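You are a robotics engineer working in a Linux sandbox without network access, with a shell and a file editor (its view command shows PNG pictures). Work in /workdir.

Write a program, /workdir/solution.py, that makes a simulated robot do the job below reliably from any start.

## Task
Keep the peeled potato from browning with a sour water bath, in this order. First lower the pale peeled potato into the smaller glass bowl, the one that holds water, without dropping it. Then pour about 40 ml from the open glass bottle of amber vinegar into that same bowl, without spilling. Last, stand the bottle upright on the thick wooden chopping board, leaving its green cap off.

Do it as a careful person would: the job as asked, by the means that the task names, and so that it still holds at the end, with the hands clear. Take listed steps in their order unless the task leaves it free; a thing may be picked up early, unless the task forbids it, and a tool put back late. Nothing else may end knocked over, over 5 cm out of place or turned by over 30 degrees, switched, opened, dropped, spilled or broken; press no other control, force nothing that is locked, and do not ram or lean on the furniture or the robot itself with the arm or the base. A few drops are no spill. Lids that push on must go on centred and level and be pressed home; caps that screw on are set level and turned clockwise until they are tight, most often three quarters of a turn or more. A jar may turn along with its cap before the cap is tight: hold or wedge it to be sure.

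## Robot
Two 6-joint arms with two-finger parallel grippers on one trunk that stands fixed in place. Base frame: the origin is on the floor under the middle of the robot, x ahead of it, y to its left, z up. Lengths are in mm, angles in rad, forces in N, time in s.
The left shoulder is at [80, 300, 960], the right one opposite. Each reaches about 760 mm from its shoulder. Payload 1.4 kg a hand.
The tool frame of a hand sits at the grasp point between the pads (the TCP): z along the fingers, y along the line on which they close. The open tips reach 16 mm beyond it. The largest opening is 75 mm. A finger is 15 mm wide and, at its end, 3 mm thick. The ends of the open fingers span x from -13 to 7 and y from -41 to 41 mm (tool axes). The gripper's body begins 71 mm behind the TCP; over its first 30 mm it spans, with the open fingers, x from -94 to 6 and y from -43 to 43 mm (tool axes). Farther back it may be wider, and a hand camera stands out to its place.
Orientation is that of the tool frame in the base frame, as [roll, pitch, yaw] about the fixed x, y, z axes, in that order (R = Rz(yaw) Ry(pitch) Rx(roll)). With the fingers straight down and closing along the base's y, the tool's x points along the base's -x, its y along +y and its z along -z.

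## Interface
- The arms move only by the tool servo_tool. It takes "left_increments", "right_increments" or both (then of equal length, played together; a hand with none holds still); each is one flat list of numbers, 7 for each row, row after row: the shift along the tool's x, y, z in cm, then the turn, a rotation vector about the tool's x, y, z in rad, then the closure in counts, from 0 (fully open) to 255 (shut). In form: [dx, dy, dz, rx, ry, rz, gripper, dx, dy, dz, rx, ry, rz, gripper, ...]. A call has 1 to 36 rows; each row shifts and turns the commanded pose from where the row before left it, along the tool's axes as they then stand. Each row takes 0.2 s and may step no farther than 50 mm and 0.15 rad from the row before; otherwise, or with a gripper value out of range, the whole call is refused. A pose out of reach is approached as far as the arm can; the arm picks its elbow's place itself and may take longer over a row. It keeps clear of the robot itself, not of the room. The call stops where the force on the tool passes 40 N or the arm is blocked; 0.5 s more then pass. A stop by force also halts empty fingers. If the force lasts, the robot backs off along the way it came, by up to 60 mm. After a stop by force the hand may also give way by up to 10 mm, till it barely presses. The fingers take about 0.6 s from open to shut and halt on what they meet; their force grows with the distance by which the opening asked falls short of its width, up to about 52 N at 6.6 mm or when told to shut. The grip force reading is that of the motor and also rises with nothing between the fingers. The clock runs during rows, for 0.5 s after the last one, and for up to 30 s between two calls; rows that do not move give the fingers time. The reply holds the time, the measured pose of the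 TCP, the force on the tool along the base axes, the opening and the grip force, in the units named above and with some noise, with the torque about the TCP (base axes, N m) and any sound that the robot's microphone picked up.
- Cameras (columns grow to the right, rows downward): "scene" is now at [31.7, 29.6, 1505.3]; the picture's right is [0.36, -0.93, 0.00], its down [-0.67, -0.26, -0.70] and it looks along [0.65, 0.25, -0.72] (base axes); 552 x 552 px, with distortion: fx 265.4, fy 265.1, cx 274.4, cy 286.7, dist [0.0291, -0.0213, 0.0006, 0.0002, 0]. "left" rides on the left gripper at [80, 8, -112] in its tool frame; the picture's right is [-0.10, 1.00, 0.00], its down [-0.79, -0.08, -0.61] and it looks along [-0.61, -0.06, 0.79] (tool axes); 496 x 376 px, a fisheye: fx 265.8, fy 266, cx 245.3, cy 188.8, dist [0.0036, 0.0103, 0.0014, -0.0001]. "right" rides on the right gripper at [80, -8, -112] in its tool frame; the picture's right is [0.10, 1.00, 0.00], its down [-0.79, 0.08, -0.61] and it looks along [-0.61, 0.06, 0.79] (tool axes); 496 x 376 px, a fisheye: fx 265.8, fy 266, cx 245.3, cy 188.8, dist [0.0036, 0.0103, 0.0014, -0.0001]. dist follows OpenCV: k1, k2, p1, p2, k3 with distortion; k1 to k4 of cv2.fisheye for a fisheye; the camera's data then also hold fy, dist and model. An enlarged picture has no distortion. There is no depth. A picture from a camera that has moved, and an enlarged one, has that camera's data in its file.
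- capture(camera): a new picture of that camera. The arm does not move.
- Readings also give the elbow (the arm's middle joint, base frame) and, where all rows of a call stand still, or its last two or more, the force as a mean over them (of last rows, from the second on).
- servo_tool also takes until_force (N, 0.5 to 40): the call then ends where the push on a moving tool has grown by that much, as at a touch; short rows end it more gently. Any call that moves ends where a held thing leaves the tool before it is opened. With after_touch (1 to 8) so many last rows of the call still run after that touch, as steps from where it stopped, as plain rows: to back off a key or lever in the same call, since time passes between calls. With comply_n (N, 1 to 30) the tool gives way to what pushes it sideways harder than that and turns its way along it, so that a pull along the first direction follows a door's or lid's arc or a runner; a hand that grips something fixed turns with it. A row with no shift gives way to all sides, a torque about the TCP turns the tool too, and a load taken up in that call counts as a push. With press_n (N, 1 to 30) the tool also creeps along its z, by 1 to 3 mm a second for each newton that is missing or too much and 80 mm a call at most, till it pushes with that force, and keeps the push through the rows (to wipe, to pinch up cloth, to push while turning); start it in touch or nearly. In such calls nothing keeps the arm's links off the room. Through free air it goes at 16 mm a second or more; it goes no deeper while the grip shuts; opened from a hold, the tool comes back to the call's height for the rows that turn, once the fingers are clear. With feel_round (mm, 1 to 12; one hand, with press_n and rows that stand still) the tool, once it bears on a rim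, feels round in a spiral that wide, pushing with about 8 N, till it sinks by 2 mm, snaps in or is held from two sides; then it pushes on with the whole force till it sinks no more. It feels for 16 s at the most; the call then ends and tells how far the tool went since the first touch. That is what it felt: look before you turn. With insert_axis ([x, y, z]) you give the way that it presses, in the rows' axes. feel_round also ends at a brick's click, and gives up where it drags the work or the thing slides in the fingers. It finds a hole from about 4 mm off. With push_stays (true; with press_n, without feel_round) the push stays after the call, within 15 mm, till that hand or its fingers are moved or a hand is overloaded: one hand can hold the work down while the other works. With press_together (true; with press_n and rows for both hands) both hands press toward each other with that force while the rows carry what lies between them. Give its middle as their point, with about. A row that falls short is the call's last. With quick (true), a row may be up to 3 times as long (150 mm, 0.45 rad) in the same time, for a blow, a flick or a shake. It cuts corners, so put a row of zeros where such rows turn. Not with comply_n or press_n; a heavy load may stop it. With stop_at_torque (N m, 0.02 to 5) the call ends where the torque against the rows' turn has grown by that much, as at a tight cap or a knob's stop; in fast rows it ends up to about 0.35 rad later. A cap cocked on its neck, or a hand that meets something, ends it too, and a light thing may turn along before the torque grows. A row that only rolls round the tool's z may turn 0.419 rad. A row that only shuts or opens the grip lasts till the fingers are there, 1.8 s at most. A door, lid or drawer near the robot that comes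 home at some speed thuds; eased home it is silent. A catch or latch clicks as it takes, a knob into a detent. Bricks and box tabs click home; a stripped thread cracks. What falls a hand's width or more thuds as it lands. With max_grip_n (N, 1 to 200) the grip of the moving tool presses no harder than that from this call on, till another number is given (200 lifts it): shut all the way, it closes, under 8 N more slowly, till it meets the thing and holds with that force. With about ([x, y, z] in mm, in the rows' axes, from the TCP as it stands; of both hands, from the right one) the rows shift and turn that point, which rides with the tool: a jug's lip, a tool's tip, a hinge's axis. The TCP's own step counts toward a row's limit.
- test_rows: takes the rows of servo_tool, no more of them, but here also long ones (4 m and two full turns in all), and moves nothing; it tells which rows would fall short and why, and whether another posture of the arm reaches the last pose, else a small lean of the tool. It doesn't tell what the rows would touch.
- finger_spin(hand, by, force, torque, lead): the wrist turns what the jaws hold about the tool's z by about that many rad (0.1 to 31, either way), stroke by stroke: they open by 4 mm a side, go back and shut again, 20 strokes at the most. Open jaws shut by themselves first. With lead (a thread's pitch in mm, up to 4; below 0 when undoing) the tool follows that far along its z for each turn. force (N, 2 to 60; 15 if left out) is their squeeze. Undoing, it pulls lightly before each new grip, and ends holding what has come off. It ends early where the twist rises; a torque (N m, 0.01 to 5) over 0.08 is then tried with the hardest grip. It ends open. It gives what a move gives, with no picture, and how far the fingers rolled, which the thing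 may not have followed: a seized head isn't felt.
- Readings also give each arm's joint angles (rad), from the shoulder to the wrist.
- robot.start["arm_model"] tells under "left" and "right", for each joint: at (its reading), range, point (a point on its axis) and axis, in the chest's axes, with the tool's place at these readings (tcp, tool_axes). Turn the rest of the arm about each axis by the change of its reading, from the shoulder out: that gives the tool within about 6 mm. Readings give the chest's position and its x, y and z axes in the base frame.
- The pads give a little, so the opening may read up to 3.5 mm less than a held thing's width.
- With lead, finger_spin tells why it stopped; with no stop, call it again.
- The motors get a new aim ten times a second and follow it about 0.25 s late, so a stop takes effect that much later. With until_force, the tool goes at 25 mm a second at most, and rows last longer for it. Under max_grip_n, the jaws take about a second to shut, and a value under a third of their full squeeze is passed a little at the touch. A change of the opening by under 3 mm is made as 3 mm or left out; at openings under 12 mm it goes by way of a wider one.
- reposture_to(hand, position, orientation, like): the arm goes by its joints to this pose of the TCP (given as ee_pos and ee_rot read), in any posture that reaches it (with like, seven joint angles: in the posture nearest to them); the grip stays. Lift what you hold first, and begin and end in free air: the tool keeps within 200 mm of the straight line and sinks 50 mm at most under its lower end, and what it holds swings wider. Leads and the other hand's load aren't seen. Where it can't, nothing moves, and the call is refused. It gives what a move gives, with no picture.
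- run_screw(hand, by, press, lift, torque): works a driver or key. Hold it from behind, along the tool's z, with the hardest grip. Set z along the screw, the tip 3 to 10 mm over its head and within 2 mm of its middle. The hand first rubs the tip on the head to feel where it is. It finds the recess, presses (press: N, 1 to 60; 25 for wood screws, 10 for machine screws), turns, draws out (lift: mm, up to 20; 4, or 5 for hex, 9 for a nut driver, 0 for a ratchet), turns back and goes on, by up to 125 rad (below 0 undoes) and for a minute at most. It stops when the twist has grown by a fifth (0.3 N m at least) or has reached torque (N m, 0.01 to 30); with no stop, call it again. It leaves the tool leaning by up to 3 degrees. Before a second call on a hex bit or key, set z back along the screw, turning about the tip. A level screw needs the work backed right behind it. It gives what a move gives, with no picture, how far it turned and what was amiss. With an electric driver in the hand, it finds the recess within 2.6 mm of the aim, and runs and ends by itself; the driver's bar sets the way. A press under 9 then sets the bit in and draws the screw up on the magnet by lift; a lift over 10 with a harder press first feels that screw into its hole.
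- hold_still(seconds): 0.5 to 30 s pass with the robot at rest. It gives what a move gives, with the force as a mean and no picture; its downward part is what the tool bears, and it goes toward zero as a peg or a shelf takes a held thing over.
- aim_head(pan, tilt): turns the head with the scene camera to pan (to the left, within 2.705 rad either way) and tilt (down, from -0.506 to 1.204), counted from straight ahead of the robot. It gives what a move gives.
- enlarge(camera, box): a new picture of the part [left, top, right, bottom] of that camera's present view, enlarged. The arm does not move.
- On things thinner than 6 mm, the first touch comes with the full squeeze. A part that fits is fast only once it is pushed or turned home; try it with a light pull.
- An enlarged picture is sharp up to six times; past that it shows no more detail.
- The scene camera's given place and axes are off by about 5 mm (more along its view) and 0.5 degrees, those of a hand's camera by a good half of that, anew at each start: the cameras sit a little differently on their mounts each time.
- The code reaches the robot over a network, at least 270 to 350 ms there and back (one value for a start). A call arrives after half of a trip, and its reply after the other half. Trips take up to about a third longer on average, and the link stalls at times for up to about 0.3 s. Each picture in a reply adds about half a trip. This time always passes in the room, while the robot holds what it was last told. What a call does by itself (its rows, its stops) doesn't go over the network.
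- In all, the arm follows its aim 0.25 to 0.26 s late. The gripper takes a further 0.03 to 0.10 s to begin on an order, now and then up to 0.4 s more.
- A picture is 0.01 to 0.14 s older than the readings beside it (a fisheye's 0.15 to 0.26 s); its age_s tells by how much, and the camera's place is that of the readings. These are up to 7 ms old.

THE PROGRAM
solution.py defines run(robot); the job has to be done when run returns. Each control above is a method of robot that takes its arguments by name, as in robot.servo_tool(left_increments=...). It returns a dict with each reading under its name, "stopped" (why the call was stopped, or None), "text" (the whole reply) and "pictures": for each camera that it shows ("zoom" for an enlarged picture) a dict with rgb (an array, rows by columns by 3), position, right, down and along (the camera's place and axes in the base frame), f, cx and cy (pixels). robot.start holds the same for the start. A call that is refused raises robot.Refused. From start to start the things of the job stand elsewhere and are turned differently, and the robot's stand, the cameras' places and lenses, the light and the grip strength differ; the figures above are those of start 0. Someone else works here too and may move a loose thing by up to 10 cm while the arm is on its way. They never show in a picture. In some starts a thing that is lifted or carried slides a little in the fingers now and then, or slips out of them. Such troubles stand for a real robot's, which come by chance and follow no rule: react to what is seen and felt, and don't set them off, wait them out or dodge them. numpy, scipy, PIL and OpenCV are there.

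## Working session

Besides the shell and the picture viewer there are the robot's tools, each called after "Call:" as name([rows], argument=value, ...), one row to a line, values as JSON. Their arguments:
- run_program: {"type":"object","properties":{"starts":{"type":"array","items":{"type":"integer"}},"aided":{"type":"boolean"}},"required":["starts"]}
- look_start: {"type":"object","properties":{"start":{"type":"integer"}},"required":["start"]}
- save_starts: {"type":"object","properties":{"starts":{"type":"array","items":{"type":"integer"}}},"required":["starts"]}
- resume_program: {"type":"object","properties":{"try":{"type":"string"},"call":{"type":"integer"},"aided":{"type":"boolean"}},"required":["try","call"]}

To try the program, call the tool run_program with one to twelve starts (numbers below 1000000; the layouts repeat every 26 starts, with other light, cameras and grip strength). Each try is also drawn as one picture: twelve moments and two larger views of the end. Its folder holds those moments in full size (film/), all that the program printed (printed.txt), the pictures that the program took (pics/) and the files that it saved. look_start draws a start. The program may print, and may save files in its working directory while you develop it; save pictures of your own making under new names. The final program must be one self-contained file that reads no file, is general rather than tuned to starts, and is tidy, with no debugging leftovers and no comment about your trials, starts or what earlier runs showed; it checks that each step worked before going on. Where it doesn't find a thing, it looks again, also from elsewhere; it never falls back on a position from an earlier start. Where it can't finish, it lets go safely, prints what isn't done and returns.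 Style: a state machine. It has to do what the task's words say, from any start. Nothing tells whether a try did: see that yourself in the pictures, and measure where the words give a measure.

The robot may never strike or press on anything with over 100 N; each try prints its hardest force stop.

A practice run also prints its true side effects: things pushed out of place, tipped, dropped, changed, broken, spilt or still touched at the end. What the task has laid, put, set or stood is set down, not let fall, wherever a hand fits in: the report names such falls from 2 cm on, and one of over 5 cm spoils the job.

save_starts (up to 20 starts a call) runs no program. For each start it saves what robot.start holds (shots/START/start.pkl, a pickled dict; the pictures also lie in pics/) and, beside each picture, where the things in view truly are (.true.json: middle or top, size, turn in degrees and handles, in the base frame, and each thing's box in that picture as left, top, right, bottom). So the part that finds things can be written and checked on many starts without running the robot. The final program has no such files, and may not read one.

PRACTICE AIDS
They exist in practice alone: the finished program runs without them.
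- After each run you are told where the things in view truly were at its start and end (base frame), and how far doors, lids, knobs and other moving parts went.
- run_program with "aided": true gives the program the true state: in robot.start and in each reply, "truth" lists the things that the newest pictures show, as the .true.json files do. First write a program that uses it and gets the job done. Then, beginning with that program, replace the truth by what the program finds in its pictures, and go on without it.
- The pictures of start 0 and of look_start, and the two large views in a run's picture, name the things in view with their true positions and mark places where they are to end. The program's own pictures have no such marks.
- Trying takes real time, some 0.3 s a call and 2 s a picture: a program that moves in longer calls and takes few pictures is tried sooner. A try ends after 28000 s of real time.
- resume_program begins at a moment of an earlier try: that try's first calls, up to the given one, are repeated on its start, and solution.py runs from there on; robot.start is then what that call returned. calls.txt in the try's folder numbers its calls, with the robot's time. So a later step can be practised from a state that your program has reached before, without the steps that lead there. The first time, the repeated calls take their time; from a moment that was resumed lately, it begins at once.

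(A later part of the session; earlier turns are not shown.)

```bash
cd /workdir && cat src/f_plan.py
```

```text
# ---------------------------------------------------------------- planning

NEAR_BOTTLE, STANDOFF = 60.0, (140.0, 35.0)  # back from the grasp of a bottle, and up
BOTTLE_LIFT = ((11.0, 25.0), (35.0, 60.0))
CARRYING_LEAN, POURING_LEAN = rad(48.0), rad(54.0)  # held more level, the bottle bends the wrist so far that it counts as blocked


class Scene:
    """What is known of the table."""

    def __init__(self):
        self.board = self.bowl = self.potato = self.bottle = None
        self.overview = self.open_wood = None

    def things(self):
        return [thing for thing in (self.bowl, self.potato, self.bottle) if thing]

    def distance(self, points, but=None):
        """Distance to the table, to the things on it, and to its ends, where the other kitchenware stands."""
        ahead, left = np.moveaxis(((points - self.board.centre) @ self.board.axes)[..., :2], -1, 0)
        table = np.maximum(points[..., 2] - TABLE_TOP, -BOARD_HALF[0] - 40.0 - ahead)
        between_ends = np.minimum(BOARD_HALF[1] + 40.0 - left, points[..., 1] + 460.0)
        ends = np.maximum.reduce([between_ends, points[..., 2] - TABLE_TOP - 160.0, 330.0 - points[..., 0]])
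        others = [thing.distance(points) for thing in (self.board, self.potato, self.bottle) if thing and thing is not but]
        return np.minimum.reduce([table, ends, self.bowl.distance(points, hollow=but is self.bowl)] + others)


def hand_balls(opening):
    """Balls (x, y, z, radius; tool axes) that hold the fingers, the gripper's body and the camera."""
    h = opening / 2
    side = np.array([[4, h + 1, 14, 4], [-5, h + 1, 14, 4], [0, h + 5, -15, 9], [-26, h + 5, -15, 10], [-42, h + 7, -36, 15],
                     [-4, h + 11, -58, 18], [-40, h + 11, -58, 18], [-75, h + 11, -60, 18],
                     [-4, 31, -84, 21], [-44, 31, -84, 21], [-84, 31, -84, 21], [83, 6, -122, 24]], float)
    middle = [[-44, 0, -115, 38], [-44, 0, -150, 38], [10, 0, -122, 16], [45, 0, -122, 16]]
    return np.vstack([side, side * [1, -1, 1, 1], middle])


def holding(bottle):
    """Balls that hold a hand and the bottle in it."""
    return np.vstack([hand_balls(2 * BOTTLE_RADIUS), bottle.balls()])


class Planner:
    """Searches poses and routes for one arm that keep within its joints' travel and clear of the scene."""

    EASY, FAIR, HARD, UNFIT = 4.0, 14.0, 50.0, 100.0  # costs

    def __init__(self, offsets, scene):
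        self.offsets, self.kinematics, self.scene = offsets, offsets.kinematics, scene
        self.reserved = []  # balls (middles, radii) that the other arm takes up

    def angles(self, p, R):
        return self.kinematics.angles(p - self.offsets.values[6:], R)

    def body(self, angles, balls):
        """Middles and radii of balls that hold the forearm and wrist, with those that ride on the hand."""
        joints, axes, (p, R) = self.kinematics.chain(angles)
        elbow, knuckle, wrist = (joints[..., k, :] for k in (2, 3, 4))
        arm = np.stack([elbow, (3 * elbow + knuckle) / 4, (elbow + knuckle) / 2, (elbow + 3 * knuckle) / 4,
                        knuckle, wrist, wrist + 65.0 * axes[..., 4, :]], -2)
        points = np.concatenate([p[..., None, :] + balls[:, :3] @ np.swapaxes(R, -1, -2), arm], -2)
        return points + self.offsets.values[6:], np.append(balls[:, 3], [50.0, 45.0, 45.0, 45.0, 52.0, 45.0, 45.0])

    def clearance(self, angles, balls, but=None):
        """The least gap between the arm and the scene or the robot's trunk."""
        points, radii = self.body(angles, balls)
        trunk = np.hypot(over(points[..., 0], 100.0), over(np.abs(points[..., 1]), 170.0))[..., :len(balls)]
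        gaps = [self.scene.distance(points, but) - radii, trunk - balls[:, 3]]
        for middles, sizes in self.reserved:
            apart = cdist(points.reshape(-1, 3), middles) - sizes
            gaps.append(apart.min(-1).reshape(points.shape[:-1]) - radii)
        return np.concatenate(gaps, -1).min(-1)

    def strain(self, poses, balls, but=None, gap=12.0):
        """Cost of batches of poses: it grows near the joints' ends and under the wanted gap."""
        angles = np.stack([self.angles(*pose) for pose in poses])
        room, clear = self.offsets.room(angles).min(0), self.clearance(angles, balls, but).min(0)
        return (3.0 * (over(0.2, room) / 0.16) ** 2 + 3.0 * (over(gap, clear) / gap) ** 2
                + self.UNFIT * ((room < 0.04) | (clear < 0.0)))

    def search(self, poses, cost, bounds, most=HARD):
        """The poses for the parameters within bounds that cost least; None where even they cost too much."""
        low, high = np.array(bounds, float).T
        trials = np.random.default_rng(0).uniform(low, high, (2000, len(low)))
        found = [climb(lambda t: -cost(np.clip(t, low, high)), start, (high - low) / 10, 8, 60)
                 for start in trials[np.argsort(cost(trials))[:3]]]
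        best, score = max(found, key=lambda f: f[1])
        log('plan', np.round(np.clip(best, low, high), 2).tolist(), -score)  # DEV
        return poses(np.clip(best, low, high)) if -score < most else None

    def route(self, start, goal, balls, but=None, upright=None):
        """Poses from start to goal by the joints, bending round what is in the way; None if there is no way."""
        a, b = self.angles(*start), self.angles(*goal)
        t = np.linspace(0, 1, 25)[:, None]
        bumps = np.hstack([4 * t * (1 - t) ** 3 * 2.37, 4 * t ** 3 * (1 - t) * 2.37])
        ends = np.stack([a, b])
        wanted = np.interp(t[:, 0], [0, 0.3, 0.7, 1], np.insert(np.minimum(self.clearance(ends, balls, but), 25.0), 1, [25, 25]))
        least_room = min(0.04, self.offsets.room(ends).min())

        def paths(bends):
            return a + (b - a) * t + bumps @ bends.reshape(-1, 2, 6)

        def cost(bends):
            path = paths(bends)
            clear = self.clearance(path, balls, but)
            total = (over(wanted, clear) ** 2).mean(-1) / 10.0 + 4.0 * (bends ** 2).sum(-1)
            total += self.UNFIT * (clear < np.minimum(wanted - 2.0, 4.0)).any(-1)
            total += 2000.0 * over(least_room, self.offsets.room(path)).max(-1)
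            if upright is not None:
                standing = (self.kinematics.chain(path)[2][1] @ upright)[..., 2]
                total += 500.0 * over(standing[:, [0, -1]].min() - 0.1, standing).max(-1)
            return total

        bends = np.zeros(12)
        for spread in (0.12, 0.25, 0.5):
            if cost(bends[None])[0] > (0.3 if spread < 0.2 else 20.0):
                bends = climb(lambda trials: -cost(trials), bends, np.full(12, spread), 8, 60)[0]
        log('route', cost(bends[None])[0], np.abs(bends).max())  # DEV
        if cost(bends[None])[0] >= self.UNFIT:
            return None
        p, R = self.kinematics.chain(paths(bends)[0])[2]
        return list(zip(p[1:-1] + self.offsets.values[6:], R[1:-1])) + [goal]

    def leaned(self, p, R, more):
        """Batches of poses with the fingers leaning more outward, as a wrist needs it higher up."""
        return p, turn(more[..., None] * unit(np.cross(p - self.kinematics.base, UP))) @ R

    def board_view(self, camera):
        """A pose well clear of everything, from which the hand camera looks steeply on open wood."""
        scene = self.scene
        wood = level_grid(scene.board.centre, 180.0, 60.0).reshape(-1, 3)
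        wood = wood[scene.bowl.distance(wood + 40.0 * UP) > 15.0]

        def view(trials):
            return trials[..., :3], hand_axes(*trials.T[3:])

        def cost(trials):
            p, R = view(trials)
            pixels = camera.project((wood - p[:, None]) @ R)
            steep = -unit(wood - (p + R @ camera.origin)[:, None])[..., 2]
            seen = (steep * camera.shows(pixels, 20) * (pixels[..., 1] < 230)).mean(-1)
            return self.strain([(p, R)], hand_balls(75.0) + [0, 0, 0, 35.0], gap=20.0) - 10.0 * seen + trials[:, 5] ** 2

        return self.search(view, cost, [(280, 450), (-200, 400), (1040, 1160), (-1.2, 1.2), (0.1, 1.0), (-1.2, 1.2)])

    def lookout(self, camera, place):
        """A pose near the trunk from which the hand camera sees a place over its fingers."""
        def view(trials):
            return trials[..., :3], hand_axes(*trials.T[3:])

        def cost(trials):
            p, R = view(trials)
            pixel = camera.project(((place - p)[:, None] @ R)[:, 0])
            return self.strain([(p, R)], hand_balls(75.0), gap=45.0) + (((pixel - [245.0, 120.0]) / 30.0) ** 2).sum(-1) + trials[:, 5] ** 2

        return self.search(view, cost, [(260, 340), (-450, 450), (1100, 1250), (-1.5, 1.5), (0.4, 1.7), (-0.5, 0.5)])

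    def potato_grasp(self, most=HARD):
        """Poses for a grasp across the potato's long axis: well short of it, near it, on it, and lifted."""
        potato = self.scene.potato

        def poses(trials):
            side, skew, pitch, tilt, short, more = trials.T
            R = euler_axes(potato.yaw + np.pi * (side > 0) + skew, pitch, tilt)
            p = potato.centre - short[..., None] * R[..., 2]
            return [self.leaned(p - 60.0 * R[..., 2] + 15.0 * UP, R, more / 2), (p - 38.0 * R[..., 2], R), (p, R),
                    self.leaned(p + (BOWL_HEIGHT + 20.0) * UP, R, more)]

        def cost(trials):
            before, near, grasp, lifted = poses(trials)
            return (self.strain([grasp], hand_balls(75.0), potato, 6.0) + self.strain([before, near, lifted], hand_balls(75.0), potato)
                    + ((trials[:, 1:] / [0.15, 0.7, 0.3, 8.0, 0.3]) ** 2).sum(-1))

        return self.search(poses, cost, [(-1, 1), (-0.45, 0.45), (-1.2, -0.3), (-0.6, 0.6), (-3, 9), (0, 0.6)], most)

    def potato_release(self, held, place, reach, unfit):
        """Poses above and on a spot near the place, for the held potato; unfit gives the cost of its middle and long axis."""
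        def poses(trials):
            R = euler_axes(*trials.T[:3])
            height = np.linalg.norm((R @ held.axes)[..., 2, :] * POTATO_HALF, axis=-1)
            p = place + np.stack([trials[..., 3], trials[..., 4], height], -1) - R @ held.centre
            return [self.leaned(p + (BOWL_HEIGHT + 20.0) * UP, R, trials[..., 5]), (p, R)]

        def cost(trials):
            above, (p, R) = poses(trials)
            midway, lengthwise = self.leaned(p + 40.0 * UP, R, 0.4 * trials[:, 5]), R @ held.axes[:, 0]
            return (self.strain([above, midway, (p, R)], hand_balls(75.0), self.scene.bowl) + unfit(p + R @ held.centre, lengthwise)
                    + (lengthwise[:, 2] / 0.25) ** 2 + (trials[:, 5] / 0.3) ** 2)

        return self.search(poses, cost, [(-np.pi, np.pi), (-1.1, 0.3), (-0.8, 0.8), (-reach, reach), (-reach, reach), (0, 0.5)])

    def bottle_grasp(self, most=HARD):
        """The hand's axes, and the height on the bottle, for a grasp on its body from the side."""
        bottle = self.scene.bottle
        way = bottle.foot - self.kinematics.base

        def grasp(trials):
            return hand_axes(math.atan2(way[1], way[0]) + trials[..., 0], trials[..., 1]), trials[..., 2]

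        def cost(trials):
            poses = [beside(bottle, *grasp(trials), *off) for off in ((0, 0), (NEAR_BOTTLE, 0), STANDOFF, *BOTTLE_LIFT)]
            usual = (((trials - [0.0, rad(67.0), 90.0]) / [0.5, 0.07, 6.0]) ** 2).sum(-1)
            stretch = (over(0.75, self.angles(*poses[0])[:, 2]) / 0.08) ** 2
            return self.strain(poses, hand_balls(75.0), bottle, 20.0) + usual + stretch

        return self.search(grasp, cost, [(-1.2, 1.2), (rad(60.0), rad(78.0)), (86.0, 112.0)], most)

    def bottle_lift(self, grasp):
        """Poses that lift the bottle from that grasp, the last one fit for carrying it."""
        bottle = self.scene.bottle
        balls = holding(bottle.moved(*inverse(*beside(bottle, *grasp))))
        lift = [beside(bottle, *grasp, *off) for off in BOTTLE_LIFT]
        p, R = lift[-1]
        ways = np.array([unit((self.kinematics.base - p) * [1, 1, 0]), UP])

        def cost(trials):
            poses = [carrying(p + trials @ ways, R), (p + 0.5 * trials @ ways, R)]
            return self.strain(poses, balls, bottle, 25.0) + (((trials - [60.0, 60.0]) / [150.0, 50.0]) ** 2).sum(-1)

        return self.search(lambda best: lift + [carrying(p + best @ ways, R)], cost, [(0, 280), (10, 100)])

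    def pour(self, held, tilts):
        """A way to tip the held bottle over the bowl, with the fingers dipped: a function from the tilt to the hand's pose."""
        level = upright_axes(held)
        pivot = held.at(100.0)

        def pose(trials, tilt):
            azimuth, aside, inset, height = trials.T
            way = heading(azimuth - np.pi / 2 + aside)
            place = self.scene.bowl.rim + height[..., None] * UP - way * (inset[..., None] + BOTTLE_HEIGHT - 100.0)
            R = turn(tilt * np.cross(UP, way)) @ turn(azimuth[..., None] * UP) @ level
            return place - R @ pivot, R

        def cost(trials):
            poses = [pose(trials, tilt) for tilt in tilts]
            return (self.strain(poses, holding(held), gap=25.0) + ((lean_of(poses[-1][1]) - POURING_LEAN) / 0.03) ** 2
                    + (((trials - [0.0, 0.7, 15.0, 30.0]) / [0.4, 1.0, 10.0, 40.0]) ** 2).sum(-1))

        return self.search(lambda best: partial(pose, best), cost, [(-1.0, 0.8), (0.3, 1.3), (0, 35), (30, 130)])

    def bottle_show(self, held, tilt, azimuth):
        """A pose beside the bowl that leans the held bottle forward, so that its liquid shows above the label."""
        level = upright_axes(held)

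        def pose(trials):
            way = heading(trials[..., 3] + trials[..., 4])
            R = turn(tilt * np.cross(UP, way)) @ turn(trials[..., 3:4] * UP) @ level
            return self.scene.bowl.rim + trials[..., :3] - R @ held.at(130.0), R

        def cost(trials):
            return (self.strain([pose(trials)], holding(held), gap=35.0)
                    + (((trials - [-30.0, 130.0, 90.0, azimuth, 0.0]) / [100.0, 60.0, 50.0, 0.12, 0.15]) ** 2).sum(-1))

        return self.search(pose, cost, [(-170, 100), (0, 200), (50, 160), (-0.9, 0.5), (-0.8, 0.8)])

    def watch(self, camera, bottle, holder):
        """A pose from which the hand camera has a level side view of the leaning bottle, past the hand that holds it."""
        middle = bottle.at(130.0)
        side = unit(np.cross(bottle.axis, UP))
        closing = holder[1][:, 1] * np.sign(holder[1][:, 1] @ side)

        def pose(trials):
            R = hand_axes(*trials.T[3:])
            return middle + trials[..., :3] - R @ camera.origin, R

        def cost(trials):
            p, R = pose(trials)
            pixel = camera.project(((middle - p)[:, None] @ R)[:, 0])
            distance, sight = np.linalg.norm(trials[:, :3], axis=-1), unit(-trials[:, :3])
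            return (self.strain([(p, R)], hand_balls(75.0), gap=45.0) + (((pixel - [245.0, 95.0]) / [40.0, 12.0]) ** 2).sum(-1)
                    + ((distance - 350.0) / 50.0) ** 2 + ((sight[:, 2] - 0.03) / 0.02) ** 2
                    + (np.linalg.norm(sight + unit(side + closing), axis=-1) / 0.15) ** 2)

        return self.search(pose, cost, [(-200, 100), (-460, -250), (-40, 10), (0.3, 2.0), (0.7, 1.8), (-1.2, 1.2)])

    def bottle_stand(self, held, unfit):
        """Poses that stand the held bottle and draw back from it; unfit gives the cost of places for its foot."""
        level, board = upright_axes(held), self.scene.board

        def poses(trials):
            foot = board.put(board.centre + trials * [1, 1, 0])
            way = foot - self.kinematics.base
            azimuth = np.arctan2(way[..., 1], way[..., 0]) + trials[..., 2]
            R = turn(azimuth[..., None] * UP) @ level
            return [(foot - R @ held.foot - back * heading(azimuth) + up * UP, R) for back, up in ((0, 0), (65, 12), (105, 45))]

        def cost(trials):
            p, R = poses(trials)[0]
            carried = self.strain([carrying(p + 55.0 * UP, R)], holding(held), gap=40.0)
            return (carried + self.strain(poses(trials), hand_balls(75.0), gap=20.0) + unfit(p + R @ held.foot)
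                    + (trials[:, 2] / 0.5) ** 2)

        return self.search(poses, cost, [(-170, 220), (-480, 220), (-1.2, 1.2)])


def beside(bottle, R, height, back=0.0, up=0.0):
    """The pose that grasps a standing bottle at that height, drawn back level and raised."""
    return bottle.foot + np.multiply.outer(height + up, UP) + 5.0 * R[..., 2] - back * unit(R[..., 2] * [1, 1, 0]), R


def carrying(p, R):
    """The pose with the fingers dipped about their closing line, to carry the bottle."""
    dip = over(lean_of(R), CARRYING_LEAN)
    return p, turn(dip[..., None] * unit(np.cross(UP, R[..., 2]))) @ R


def upright_axes(held):
    """The hand's axes with the held bottle upright and the fingers toward the base's x."""
    left = unit(np.cross(held.axis, UP))
    return np.array([np.cross(left, held.axis), left, held.axis])
```

```bash
cd /workdir && cat src/g_arm.py
```

```text
# ---------------------------------------------------------------- the robot

class Setback(Exception):
    """A step did not work as planned."""


def required(plan, what):
    if plan is None:
        raise Setback(f"no {what} was found")
    return plan


class Arm:
    """One arm: where it truly is, moves given as poses in the base frame, and its camera."""

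    STIFFNESS = np.array([80.0, 80.0, 80.0, 10.0, 10.0, 10.0])  # N m / rad
    FRICTION = np.array([0.003, 0.009, 0.006, 0.005, 0.004, 0.005])  # rad by which a joint trails its command
    LOAD_FRICTION = np.array([0.0, 0.0007, 0.001, 0.0011, 0.0, 0.0])  # and more for each newton it bears

    def __init__(self, robot, side, scene):
        self.robot, self.side, self.scene = robot, side, scene
        self.outward = 1.0 if side == "left" else -1.0
        self.kinematics = Kinematics(robot.start["arm_model"][side], np.array(robot.start["chest position"]))
        self.offsets = Offsets(self.kinematics)
        self.planner = Planner(self.offsets, scene)
        self.grip, self.held, self.weight, self.mount = OPEN, None, 0.0, None
        self.rest = (np.array([265.0, 480.0 * self.outward, 1060.0]), hand_axes(0.6 * self.outward, 0.3))
        self.way_out = []
        self.read(robot.start)
        self.command, self.target = self.reading, self.kinematics.angles(*self.reading)
        self.course, self.trim = np.zeros(6), np.zeros(6)
        self.camera = View(robot.start["pictures"][side]).moved(*inverse(*self.reading))

    def read(self, reply):
        self.reading = (np.array(reply[self.side + "_ee_pos"], float),
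                        Rotation.from_euler("xyz", reply[self.side + "_ee_rot"]).as_matrix())
        self.joints = reply[self.side + "_joint angles"]
        self.opening, self.clock = reply[self.side + "_gripper_width"], reply["time_s"]
        self.reply = reply  # DEV

    @property
    def pose(self):
        return self.offsets.true_pose(*self.reading)

    def balls(self):
        return np.vstack([hand_balls(self.opening)] + ([self.held.balls()] if self.held else []))

    def hides(self, view):
        """Mask of the pixels of another camera's picture that this arm may cover."""
        mask = np.zeros((view.height, view.width), np.uint8)
        for point, radius in zip(*self.planner.body(self.planner.angles(*self.pose), self.balls())):
            depth = (point - view.origin) @ view.axes[:, 2]
            if depth > 100.0:
                cv2.circle(mask, np.clip(view.project(point), -5000, 5000).astype(int).tolist(),
                           int((radius + 8.0) * view.focal[0] / depth), 1, -1)
        return mask > 0

    @property
    def aim(self):
        return self.offsets.true_pose(*self.kinematics.chain(self.target)[2])

    def needed_command(self):
        """The pose to command so that the soft joints come to rest at their targets, under the load they bear."""
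        points, axes, (p, R) = self.kinematics.chain(self.target)
        load = p + R @ self.held.centre if self.held else p
        sag = dot(axes, np.cross(load - points, -self.weight * UP)) / 1000.0 / self.STIFFNESS
        angles = self.target - sag + self.course * (self.FRICTION + max(self.weight, 0.0) * self.LOAD_FRICTION) + self.trim
        return self.kinematics.chain(np.clip(angles, self.kinematics.low, self.kinematics.high))[2]

    def play(self, poses, weights=(), **options):
        """A row for each pose. The weights (N) are what the hand bears in the last rows."""
        commands = [self.command]
        for pose, self.weight in zip(poses, [self.weight] * (len(poses) - len(weights)) + list(weights)):
            angles = self.kinematics.angles(*self.offsets.read_pose(*pose))
            self.target, self.course = angles, np.clip(self.course + (angles - self.target) / 0.008, -1.0, 1.0)
            commands += between(commands[-1], self.needed_command(), 45.0, 0.14)
        for first in range(1, len(commands), MOST_ROWS):
            self.send(commands[first:first + MOST_ROWS], **options)
        log('  move', self.side[0], len(commands) - 1, self.pose[0], 'err', self.pose[0] - poses[-1][0], deg(turn_vector(self.pose[1] @ poses[-1][1].T)), 'w', self.opening, 't', self.reply['time_s'], 'lead %.0f %.2f' % (norm(self.command[0] - self.reading[0]), norm(turn_vector(self.command[1].T @ self.reading[1]))), *[l for l in self.reply['text'].split('\n') if 'sound' in l or 'hear' in l])  # DEV
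        with open('joints.txt', 'a') as f: print(self.outward, len(poses), self.weight, *self.target, *self.kinematics.angles(*self.reading), *self.kinematics.angles(*self.command), *self.course, *self.trim, file=f)  # DEV

    def send(self, commands, **options):
        rows = [[*(R0.T @ (p1 - p0) / 10.0), *turn_vector(R0.T @ R1), self.grip]
                for (p0, R0), (p1, R1) in zip([self.command] + commands, commands)]
        reply = self.robot.servo_tool(**{self.side + "_increments": np.ravel(rows).tolist()}, **options)
        self.command = commands[-1]
        self.read(reply)
        lost = self.held is not None and self.opening < 20.0
        if lost or reply["stopped"] or "out of reach" in reply["text"]:
            log(' | '.join(l for l in reply['text'].split('\n') if not l.startswith(('chest', 'left_', 'right_')))[:700], reply['stopped'])  # DEV
            if lost:
                self.held, self.weight, self.way_out = None, 0.0, self.way_out[-1:]
            self.stay()
            raise Setback(f"the {self.side} hand lost its hold" if lost else f"the {self.side} arm was stopped")

    def stay(self):
        """A stop leaves the command unknown: set it outright to the one that keeps the hand where it is."""
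        self.target, self.course, self.trim = self.kinematics.angles(*self.reading), np.zeros(6), np.zeros(6)
        self.command = p, R = self.needed_command()
        self.read(self.robot.reposture_to(hand=self.side, position=p.tolist(), like=self.joints,
                                          orientation=Rotation.from_matrix(R).as_euler("xyz").tolist()))

    def glide(self, waypoints, **pace):
        self.play(paced(self.aim, waypoints, **pace))

    def miss(self):
        """How far the hand is from its aim: in mm, and a turn as the way it makes at a hand's length."""
        (p, R), (aim, axes) = self.pose, self.aim
        return max(norm(p - aim), 120.0 * norm(turn_vector(R.T @ axes)))

    def settle(self, within):
        """Trim the command until the aim is read as reached. A hand that meets something stops trying."""
        before, trim = 50.0, self.trim
        for _ in range(4):
            miss, error = self.miss(), self.target - self.kinematics.angles(*self.reading)
            if miss <= within or miss > max(0.9 * before, 10.0):
                break
            self.course = np.clip(self.course + error / 0.008, -1.0, 1.0)
            before, self.trim = miss, self.trim + 0.5 * error
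            self.play([self.aim] * 2)
        if self.miss() > max(within, 8.0):
            self.trim = trim
        if self.miss() > within + 12.0:
            raise Setback(f"the {self.side} arm fell short")

    def go(self, waypoints, within=3.0, **pace):
        self.glide(waypoints, **pace)
        self.settle(within)

    def route(self, goal):
        """A way that keeps clear of the scene, and does not tip a held bottle."""
        upright = self.held.axis if isinstance(self.held, Bottle) else None
        return required(self.planner.route(self.aim, goal, self.balls(), upright=upright), f"free way for the {self.side} arm")

    def travel(self, goal, within=4.0, **pace):
        route = self.route(goal)
        self.way_out, self.trim = [], np.zeros(6)
        self.go(route, within, **pace)

    def set_grip(self, closure, rows=5, **options):
        self.grip = closure
        self.play([self.aim] * rows, **options)

    def take(self, thing, force, lift):
        """Close on a thing that lies between the fingers, check its width, take up its weight and lift it."""
        self.set_grip(SHUT, 7, max_grip_n=force)
        log('grip', self.opening, self.reply[self.side + '_finger_force'])  # DEV
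        if not thing.WIDTHS[0] < self.opening < thing.WIDTHS[1]:
            raise Setback(f"the {self.side} hand missed its grasp")
        self.held, self.way_out = thing.moved(*inverse(*self.pose)), lift
        self.back_out()
        self.settle(15.0)

    def set_down(self, pose, way_out, closure=OPEN):
        """Lower what is held from above a pose till it is borne, and let go. Gives it as it then stands."""
        p, R = pose
        near, down = (p + 20.0 * UP, R), (p - 3.0 * UP, R)
        self.play(paced(self.aim, [near], 50.0, 0.35) + paced(near, [down], 25.0) + [down] * 12, np.linspace(self.weight, -2.0, 12))
        rise = self.pose[0][2] - p[2]
        log('borne at', rise)  # DEV
        if not -22.0 < rise < 45.0:
            raise Setback(f"the {self.side} hand found no footing for its load")
        self.play([(p + rise * UP, R)] * 4, np.linspace(-2.0, 0.0, 4))
        thing, self.held, self.way_out = self.held.moved(*self.pose), None, way_out
        self.set_grip(closure)
        return thing

    def back_out(self):
        """Leave a tight place by the way that was noted for it, first taking up the weight of what is held."""
        poses = paced(self.aim, self.way_out, 65.0, 0.35) if self.way_out else []
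        if self.held and self.weight <= 0.0:
            self.play([self.aim] * 8 + poses, [*np.linspace(self.weight, self.held.WEIGHT, 8)] + [self.held.WEIGHT] * len(poses))
        elif poses:
            self.play(poses)
        self.way_out = []

    def withdraw(self):
        """Take the empty hand to rest beside the table."""
        self.back_out()
        self.grip = OPEN
        if norm(self.aim[0] - self.rest[0]) > 50.0:
            self.travel(self.rest, 20.0)

    def look(self, at=None):
        """The hand camera's picture, truly placed; enlarged round the points that are given."""
        if at is None:
            view = View(self.robot.capture(camera=self.side)["pictures"][self.side])
            R = view.axes @ self.camera.axes.T
            self.reading = (view.origin - R @ self.camera.origin, R)
        else:
            box = self.camera.nudged(self.mount, np.zeros(3)).moved(*self.pose).box(at, 16)
            view = View(self.robot.enlarge(camera=self.side, box=box)["pictures"]["zoom"])
        view = view.moved(*inverse(*self.reading))
        if self.mount is None:
            self.mount = mount_shift(view)
        view = view.nudged(self.mount, np.zeros(3)).moved(*self.pose)
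        keep(self.side, dict(view=vars(view), pose=self.pose, reading=self.reading, held=self.held and vars(self.held)))  # DEV
        return view

    def locate(self):
        """Look, and learn from the board's grain where the hand truly is. Gives the picture, and whether that worked."""
        view = self.look()
        error = locate_camera(view, self.scene)
        if error:
            in_hand = view.moved(*inverse(*self.pose))
            self.offsets.learn(self.reading, view.origin, *error)
            view = in_hand.moved(*self.pose)
        return view, error is not None


class Head:
    """The head camera."""

    def __init__(self, robot):
        self.robot, self.aimed, self.view = robot, None, None

    def aim(self, pan, tilt):
        if self.aimed != (pan, tilt):
            self.robot.aim_head(pan=pan, tilt=tilt)
            self.aimed = (pan, tilt)
        self.view = View(self.robot.capture(camera="scene")["pictures"]["scene"])
        keep('head', dict(view=vars(self.view)))  # DEV

    def zoom(self, points):
        view = View(self.robot.enlarge(camera="scene", box=self.view.box(points, 4))["pictures"]["zoom"])
        keep('zoom', dict(view=vars(view)))  # DEV
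        return view
```

```bash
cd /workdir && cat src/y_job.py
```

```text
# ---------------------------------------------------------------- the job

class Job:
    """A state machine: each state does one step, checks it, and returns the next state."""

    HEAD_AIMS = ((0.1, 0.75), (0.3, 0.8), (-0.15, 0.75), (0.1, 0.55), (0.1, 0.95))
    SHOWINGS = ((rad(38.0), -0.05), (rad(33.0), 0.1), (rad(50.0), -0.15))  # the bottle's tilt and azimuth
    MOST_STEPS, MOST_SETBACKS, MOST_SIPS, MOST_RELAYS = 150, 12, 20, 5

    def __init__(self, robot):
        self.robot, self.scene, self.head, self.dose = robot, Scene(), Head(robot), Dose()
        self.left, self.right = Arm(robot, "left", self.scene), Arm(robot, "right", self.scene)
        self.soaking = self.standing = self.retried = False
        self.setbacks = self.sips = self.showings = self.relays = 0
        self.tipped = self.shown = self.sighted = self.doubted = None

    def run(self):
        state = self.clear_view
        for _ in range(self.MOST_STEPS):
            log('STATE', state.__name__)  # DEV
            try:
                state = state()
            except (Setback, self.robot.Refused) as trouble:
                print("Setback:", trouble)
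                log('SETBACK', trouble)  # DEV
                self.setbacks += 1
                state = self.recover if self.setbacks < self.MOST_SETBACKS else self.give_up
            if state is None:
                break
        else:
            self.give_up()
        self.report()

    # -- looking

    def find_board_and_bowl(self):
        scene, head = self.scene, self.head
        board = find_board(head.view)
        overview = board and head.zoom(level_grid(board.centre, 235.0, 470.0))
        board = board and refine_board(overview, board)
        if not board:
            return False
        bowl, seen = find_bowl(overview, board.centre, 170.0, np.zeros(overview.rgb.shape[:2], bool))
        if seen > BOWL_SEEN:
            scene.board, scene.bowl, scene.overview = board, bowl, overview
        return seen > BOWL_SEEN

    def find_potato(self, zoom):
        """Look for the potato on the board, then beside it, with a camera that enlarges round given points."""
        board = self.scene.board
        for place in (board.centre, board.centre - 340.0 * board.axes[:, 1]):
            potato, seen = PotatoFinder(zoom(level_grid(place, 235.0, 470.0)), board).search(place, 300.0)
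            if seen > POTATO_SEEN:
                return potato
        return None

    def find_bottle(self, zoom, last):
        """Look for the standing bottle where it was last seen, then beside the board, then on it."""
        board = self.scene.board
        for place in ([last.foot] if last else []) + [board.centre - 340.0 * board.axes[:, 1], board.centre]:
            view = zoom([level_grid(place * [1, 1, 0] + z * UP, 190.0, 380.0) for z in (TABLE_TOP, 1170.0)])
            bottle = BottleFinder(view).search(board.put(level_grid(place, 260.0, 2.0).reshape(-1, 3)))[0]
            bottle, ring, outline = BottleFinder(zoom(bottle.hull())).fit(bottle, 2.0, 0.01)
            log('bottle', bottle.foot, deg(bottle.tilt), ring, outline)  # DEV
            if ring > RING_SEEN and outline > OUTLINE_SEEN:
                return Bottle(board.put(bottle.at(120.0)))
        return None

    def find_loose_things(self, zoom, last_bottle=None):
        """Look for the potato and the bottle, as far as they are still missing. Are both known now?"""
        scene = self.scene
        if not self.soaking:
            scene.potato = scene.potato or self.find_potato(zoom)
            if scene.potato and norm((scene.potato.centre - scene.bowl.foot)[:2]) < BOWL_FOOT_RADIUS - 15.0:
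                self.soaking, scene.potato = True, None
        scene.bottle = scene.bottle or self.find_bottle(zoom, last_bottle)
        scene.open_wood = (~covered(scene.overview, scene.things(), 4)).astype(np.float32)
        return bool(scene.bottle and (self.soaking or scene.potato))

    def bowl_stays(self):
        """Look past the arms at the bowl, and note where it is. False if it shows elsewhere than it was."""
        scene = self.scene
        view = self.head.zoom(level_grid(scene.bowl.rim, 190.0, 380.0))
        hidden = self.left.hides(view) | self.right.hides(view)
        if sample(hidden.astype(np.float32), view.project(circle(scene.bowl.rim, BOWL_RADIUS))).mean() > 0.6:
            return True
        if find_bowl(view, scene.bowl.foot, 3.0, hidden, share=0.3)[1] > BOWL_SEEN:
            return True
        bowl, seen = find_bowl(view, scene.bowl.foot, 115.0, hidden)
        if seen < BOWL_SEEN:
            raise Setback("the bowl is not to be seen")
        log('BOWL MOVED', bowl.foot - scene.bowl.foot)  # DEV
        scene.bowl = bowl
        return False

    def calibrate(self, arm):
        """Learn where the arm truly is, from a view of the board taken well clear of everything."""
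        arm.travel(required(arm.planner.board_view(arm.camera), "view of the board"), 10.0)
        if not arm.locate()[1]:
            raise Setback(f"the {arm.side} hand's camera did not recognise the board")

    def sight_potato(self, arm):
        """Check from the hand that the potato still lies there. Gives how far it lies off along the closing line."""
        view, expected = arm.locate()[0], self.scene.potato
        potato, seen = PotatoFinder(view, self.scene.board, own_fingers(view, arm)).search(expected.centre, 60.0, expected)
        shift, closing = potato.centre - expected.centre, unit(arm.pose[1][:, 1] * [1, 1, 0])
        log('potato at', shift, shift @ closing, deg(potato.yaw - expected.yaw) % 180, seen)  # DEV
        askew = abs(math.sin(potato.yaw - expected.yaw))
        confirmed = self.doubted and norm(self.doubted.centre - expected.centre) < 8.0
        if not confirmed and (seen < 0.4 * POTATO_SEEN or norm(shift) > 25.0 or abs(shift @ closing) > 12.0 or askew > 0.5):
            self.doubted = expected
            raise Setback("the potato is not where it was")
        return closing * np.clip(shift @ closing, -15.0, 15.0)

    def sight_bottle(self, arm, near):
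        """Fit the standing bottle in the hand's picture: that tells its place, and the hand's height and tilt."""
        scene, view = self.scene, arm.look()
        leeway = (2.0, 0.008, 0.3) if near else (8.0, 0.025, 0.7)
        bottle, ring, outline = BottleFinder(view, own_fingers(view, arm)).fit(scene.bottle, *leeway)
        log('sight', bottle.at(100) - scene.bottle.at(100), deg(bottle.axis[:2]), ring, outline)  # DEV
        if outline < OUTLINE_SEEN or not near and ring < 0.7 * RING_SEEN:
            raise Setback("the bottle is not where it was")
        in_hand = bottle.moved(*inverse(*arm.pose))
        if not near:
            arm.offsets.learn(arm.reading, bottle.at(100.0), (scene.bottle.foot - bottle.foot) * UP,
                              np.cross(bottle.axis, UP), np.diag([0.0, 0.0, 1 / 3.0, 1 / 0.015, 1 / 0.015, 0.0]) ** 2)
        scene.bottle = Bottle(scene.board.put(in_hand.moved(*arm.pose).at(100.0)))

    # -- handling

    def lift_potato(self, arm):
        scene = self.scene
        self.calibrate(arm)
        before, near, (p, R), lifted = required(arm.planner.potato_grasp(), "grasp of the potato")
        arm.travel(before)
        shift = self.sight_potato(arm)
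        arm.way_out = [before]
        arm.go([(near[0] + shift, R)], speed=80.0)
        shift = self.sight_potato(arm)
        arm.go([(p + shift, R)], speed=60.0)
        potato, scene.potato, self.retried = scene.potato.moved(shift, np.eye(3)), None, False
        arm.take(potato, 30.0, [lifted])

    def lay_potato(self, arm, above, lying):
        arm.way_out = [above]
        arm.go([(lying[0] + 20.0 * UP, lying[1])], 4.0, speed=60.0)
        arm.look()  # DEV
        potato = arm.set_down(lying, [above], closure=12)
        arm.look()  # DEV
        arm.back_out()
        return potato

    def lay_potato_on_board(self, arm):
        """Lay the held potato where the left hand takes it easily: clear of the bowl, lengthwise to the shoulder."""
        board, bowl = self.scene.board, self.scene.bowl

        def unfit(centre, lengthwise):
            way = (centre - self.left.kinematics.base) * [1, 1, 0]
            return ((over(board.outside(centre), -50.0) / 10.0) ** 2 + (over(85.0, bowl.distance(centre + 60.0 * UP)) / 10.0) ** 2
                    + (over(np.linalg.norm(way, axis=-1), 540.0) / 30.0) ** 2
                    + (over(np.abs(np.cross(unit(way), lengthwise)[..., 2]), 0.5) / 0.1) ** 2)

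        above, lying = required(arm.planner.potato_release(arm.held, board.centre, 200.0, unfit), "place for the potato")
        arm.travel(above, speed=120.0)
        arm.locate()
        self.scene.potato = self.lay_potato(arm, above, lying)
        arm.withdraw()

    def lift_bottle(self, arm):
        scene = self.scene
        self.calibrate(arm)
        standoff = beside(scene.bottle, *required(arm.planner.bottle_grasp(), "grasp of the bottle"), *STANDOFF)
        arm.travel(standoff, 6.0)
        self.sight_bottle(arm, near=False)
        grasp = required(arm.planner.bottle_grasp(), "grasp of the bottle")
        arm.way_out = [standoff]
        arm.go([beside(scene.bottle, *grasp, NEAR_BOTTLE)], speed=80.0)
        self.sight_bottle(arm, near=True)
        lift = required(arm.planner.bottle_lift(grasp), "way to lift the bottle")
        arm.way_out = [beside(scene.bottle, *grasp, NEAR_BOTTLE), standoff]
        arm.go([beside(scene.bottle, *grasp)], speed=50.0)
        arm.look()  # DEV
        self.retried = False
        bottle, scene.bottle = scene.bottle, None
        arm.take(bottle, 200.0, lift)
        arm.look()  # DEV

    def stand_bottle(self, arm, on_board):
        """Stand the held bottle on the board, or else beside it within the left arm's easy reach."""
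        board, bowl = self.scene.board, self.scene.bowl

        def unfit(foot):
            if on_board:
                return (over(board.outside(foot), -80.0) / 10.0) ** 2 + (over(100.0, bowl.distance(foot + BOWL_HEIGHT * UP)) / 15.0) ** 2
            reach = np.linalg.norm((foot - self.left.kinematics.base)[..., :2], axis=-1)
            return (over(110.0, board.outside(foot)) / 15.0) ** 2 + (over(reach, 560.0) / 25.0) ** 2

        (p, R), *way_out = required(arm.planner.bottle_stand(arm.held, unfit), "place for the bottle")
        above = carrying(p + 55.0 * UP, R)
        arm.travel(above, 6.0, speed=110.0)
        arm.way_out = [above]
        self.scene.bottle = Bottle(board.put(arm.set_down((p, R), way_out).foot))
        arm.look()  # DEV
        arm.withdraw()

    # -- states

    def clear_view(self):
        for arm in (self.left, self.right):
            p = arm.pose[0]
            raised = [(p + [-10.0, 0.0, 140.0], FINGERS_DOWN)] if p[2] < 1000.0 else []
            bend = (np.array([290.0, 400.0 * arm.outward, 1045.0]), hand_axes(0.3 * arm.outward, 0.2))
            arm.glide(raised + ([bend] if abs(p[1]) < 400.0 else []) + [arm.rest])
        return self.survey

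    def survey(self):
        """Find everything anew with the head camera, turning it as long as something is missing."""
        scene, last_bottle, board_found = self.scene, self.scene.bottle, False
        scene.potato = scene.bottle = None
        for aim in np.roll(self.HEAD_AIMS, -(self.setbacks // 3), axis=0).tolist():
            self.head.aim(*aim)
            if self.find_board_and_bowl():
                board_found = True
                if self.find_loose_things(self.head.zoom, last_bottle):
                    return self.choose_step
        if not board_found:
            raise Setback("the board with the bowl was not found")
        return self.search_by_hand

    def search_by_hand(self):
        """Look for what the head camera cannot see from the hands' places."""
        board = self.scene.board
        for arm, aside in ((self.left, 100.0), (self.right, 300.0)):
            self.calibrate(arm)
            arm.travel(required(arm.planner.lookout(arm.camera, board.centre - aside * board.axes[:, 1] + 50.0 * UP), "lookout"), 10.0)
            found = self.find_loose_things(arm.look)
            arm.withdraw()
            if found:
                return self.choose_step
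        raise Setback(f"the {'potato' if self.scene.bottle else 'bottle'} was not found")

    def choose_step(self):
        """Go on with the first step that is not done. Only the left arm reaches the bowl; the right one may help it."""
        self.standing = self.scene.board.outside(self.scene.bottle.foot) < -BOTTLE_RADIUS
        if self.soaking and self.dose.done() and self.standing:
            return None
        grasp, pick, relay = ((Planner.bottle_grasp, self.pick_bottle, self.relay_bottle) if self.soaking
                              else (Planner.potato_grasp, self.pick_potato, self.relay_potato))
        for most in (Planner.EASY, Planner.FAIR, Planner.HARD):
            if grasp(self.left.planner, most):
                return pick
            if self.relays < self.MOST_RELAYS and grasp(self.right.planner, most):
                return relay
        raise Setback(f"no hand reaches the {'bottle' if self.soaking else 'potato'}")

    def relay_potato(self):
        self.lift_potato(self.right)
        self.relays += 1
        self.lay_potato_on_board(self.right)
        return self.survey

    def pick_potato(self):
        self.lift_potato(self.left)
        return self.lower_potato

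    def lower_potato(self):
        arm, floor = self.left, self.scene.bowl.foot + BOWL_FLOOR * UP

        def unfit(centre, _):
            return (((centre - floor)[..., :2] / 14.0) ** 2).sum(-1)

        above, lying = required(arm.planner.potato_release(arm.held, floor, 16.0, unfit), "way into the bowl")
        arm.travel(above, speed=120.0)
        arm.locate()
        if not self.bowl_stays():
            return self.lower_potato
        self.lay_potato(arm, above, lying)
        arm.withdraw()
        return self.survey

    def relay_bottle(self):
        self.lift_bottle(self.right)
        self.relays += 1
        self.stand_bottle(self.right, on_board=False)
        return self.survey

    def pick_bottle(self):
        if self.right.mount is None:
            self.calibrate(self.right)
            self.right.withdraw()
        self.lift_bottle(self.left)
        self.dose.new_grasp()
        return self.put_bottle_down if self.dose.done() else self.approach_bowl

    def approach_bowl(self):
        """Carry the bottle beside the bowl, and set the right hand's camera to watch its liquid."""
        arm, eye = self.left, self.right
        eye.withdraw()
        self.bowl_stays()
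        self.tipped = required(arm.planner.pour(arm.held, rad([55.0, 70.0, 88.0])), "way to pour")
        self.shown = required(arm.planner.bottle_show(arm.held, *self.SHOWINGS[self.showings % 3]), "way to show the bottle")
        arm.travel(self.shown, 6.0, speed=110.0)
        eye.planner.reserved = [arm.planner.body(arm.planner.angles(*pose), arm.balls())
                                for pose in (self.shown, self.tipped(rad(45.0)), self.tipped(rad(85.0)))]
        eye.travel(required(eye.planner.watch(eye.camera, arm.held.moved(*self.shown), self.shown), "view of the bottle"), 6.0)
        self.sighted = None
        return self.measure

    def measure(self):
        """Read the volume in the bottle off the liquid's line."""
        arm = self.left
        view = self.right.look(arm.held.moved(*arm.pose).hull())
        keep('holder', dict(pose=arm.pose, held=vars(arm.held), opening=arm.opening))  # DEV
        finder = BottleFinder(view)
        if self.sighted is None:
            self.sighted = finder.fit(arm.held.moved(*arm.pose), 12.0, 0.035, 0.5)[0].moved(*inverse(*arm.pose))
            log('first sighting', self.sighted.at(90) - arm.held.at(90), deg(np.cross(arm.held.axis, self.sighted.axis)))  # DEV
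        bottle, ring, outline = finder.fit(self.sighted.moved(*arm.pose), 6.0, 0.03, 0.03)
        level, seen = find_level(view, bottle)
        volume = liquid_volume(level, bottle.tilt)
        now = bottle.moved(*inverse(*arm.pose))
        log('MEASURE', 'slid', now.at(90) - self.sighted.at(90), deg(np.cross(self.sighted.axis, now.axis)), ring, outline, 'tilt', deg(bottle.tilt), 'level', level, seen, 'V', volume)  # DEV
        if ring < RING_SEEN or seen < LEVEL_SEEN or not self.dose.believes(volume):
            self.showings += 1
            if self.showings % 3 == 0:
                raise Setback("the vinegar's level is not to be seen")
            return self.approach_bowl
        arm.held = Bottle(arm.held.foot + now.foot - self.sighted.foot, arm.held.axis + now.axis - self.sighted.axis)
        self.sighted, arm.weight = now, Bottle.EMPTY_WEIGHT + 0.0099 * volume
        self.dose.note(volume)
        log('POURED', self.dose.poured, 'tilt error', deg(self.dose.tilt_error))  # DEV
        if self.dose.done():
            return self.leave_bowl
        return self.sip if self.sips < self.MOST_SIPS else self.give_up

    def sip(self):
        """Tip the bottle over the bowl for a few seconds, and show it again."""
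        arm, dose = self.left, self.dose
        if not self.bowl_stays():
            return self.approach_bowl
        tilt, dry = dose.next_tilt(), rad(55.0)
        ready = tilt - rad(7.0)

        def tipping(first, last):
            return [self.tipped(t) for t in np.linspace(first, last, 5)[1:]]

        inward = arm.route(self.tipped(dry))
        arm.way_out, arm.trim = inward[::-1] + [self.shown], np.zeros(6)
        arm.play(paced(arm.aim, inward, 110.0) + paced(inward[-1], tipping(dry, ready), spin=0.25))
        lag = ready - arm.held.moved(*arm.pose).tilt
        self.sips += 1
        dose.last_sip = (tilt, dose.USUAL_TIME)
        arm.glide(tipping(ready, tilt + lag), spin=0.12)
        reached, began = arm.held.moved(*arm.pose).tilt, arm.clock
        rows = round((dose.time_for(reached) - dose.LEAST_TIME - 0.9) / ROW_TIME)
        if rows > 0:
            arm.play([arm.aim] * rows)
        dose.last_sip = ((reached + arm.held.moved(*arm.pose).tilt) / 2, dose.LEAST_TIME + arm.clock - began)
        log('SIP want', dose.next_amount(), 'tilt', deg(tilt), 'reached', deg(reached), deg(dose.last_sip[0]), 'for', dose.last_sip[1], 'lip', arm.held.moved(*arm.pose).at(233) - self.scene.bowl.rim)  # DEV
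        arm.go(tipping(tilt, dry) + arm.way_out, 10.0, speed=110.0, spin=0.5)
        arm.way_out = []
        return self.measure

    def leave_bowl(self):
        self.right.withdraw()
        self.right.planner.reserved = []
        self.bowl_stays()
        return self.put_bottle_down

    def put_bottle_down(self):
        self.stand_bottle(self.left, on_board=True)
        return self.survey

    def recover(self):
        """Try once more with what the left hand still holds; else begin anew with empty hands."""
        if not self.left.held or self.retried:
            return self.clear_hands
        self.retried = True
        self.left.back_out()
        if isinstance(self.left.held, Potato):
            return self.lower_potato
        return self.leave_bowl if self.dose.done() else self.approach_bowl

    def clear_hands(self):
        """Set down what the hands still hold, and draw them back."""
        for arm in (self.right, self.left):
            if arm.held:
                arm.back_out()
            if isinstance(arm.held, Bottle):
                self.stand_bottle(arm, on_board=self.dose.done() and arm is self.left)
            elif arm.held:
                self.lay_potato_on_board(arm)
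            elif self.scene.board:
                if arm.grip != OPEN:
                    arm.set_grip(OPEN)
                arm.withdraw()
            arm.planner.reserved = []
        return self.survey if self.scene.board else self.clear_view

    def give_up(self):
        for _ in range(3):
            try:
                self.clear_hands()
                break
            except (Setback, self.robot.Refused) as trouble:
                print("The hands could not be cleared:", trouble)

    def report(self):
        steps = (("lowering the potato into the water", self.soaking), ("pouring the vinegar", self.dose.done()),
                 ("standing the bottle on the board", self.standing))
        undone = [name for name, done in steps if not done]
        print("Not done: " + "; ".join(undone) if undone else "Done", f"({self.dose.poured:.0f} ml poured).")


def run(robot):
    Job(robot).run()
```

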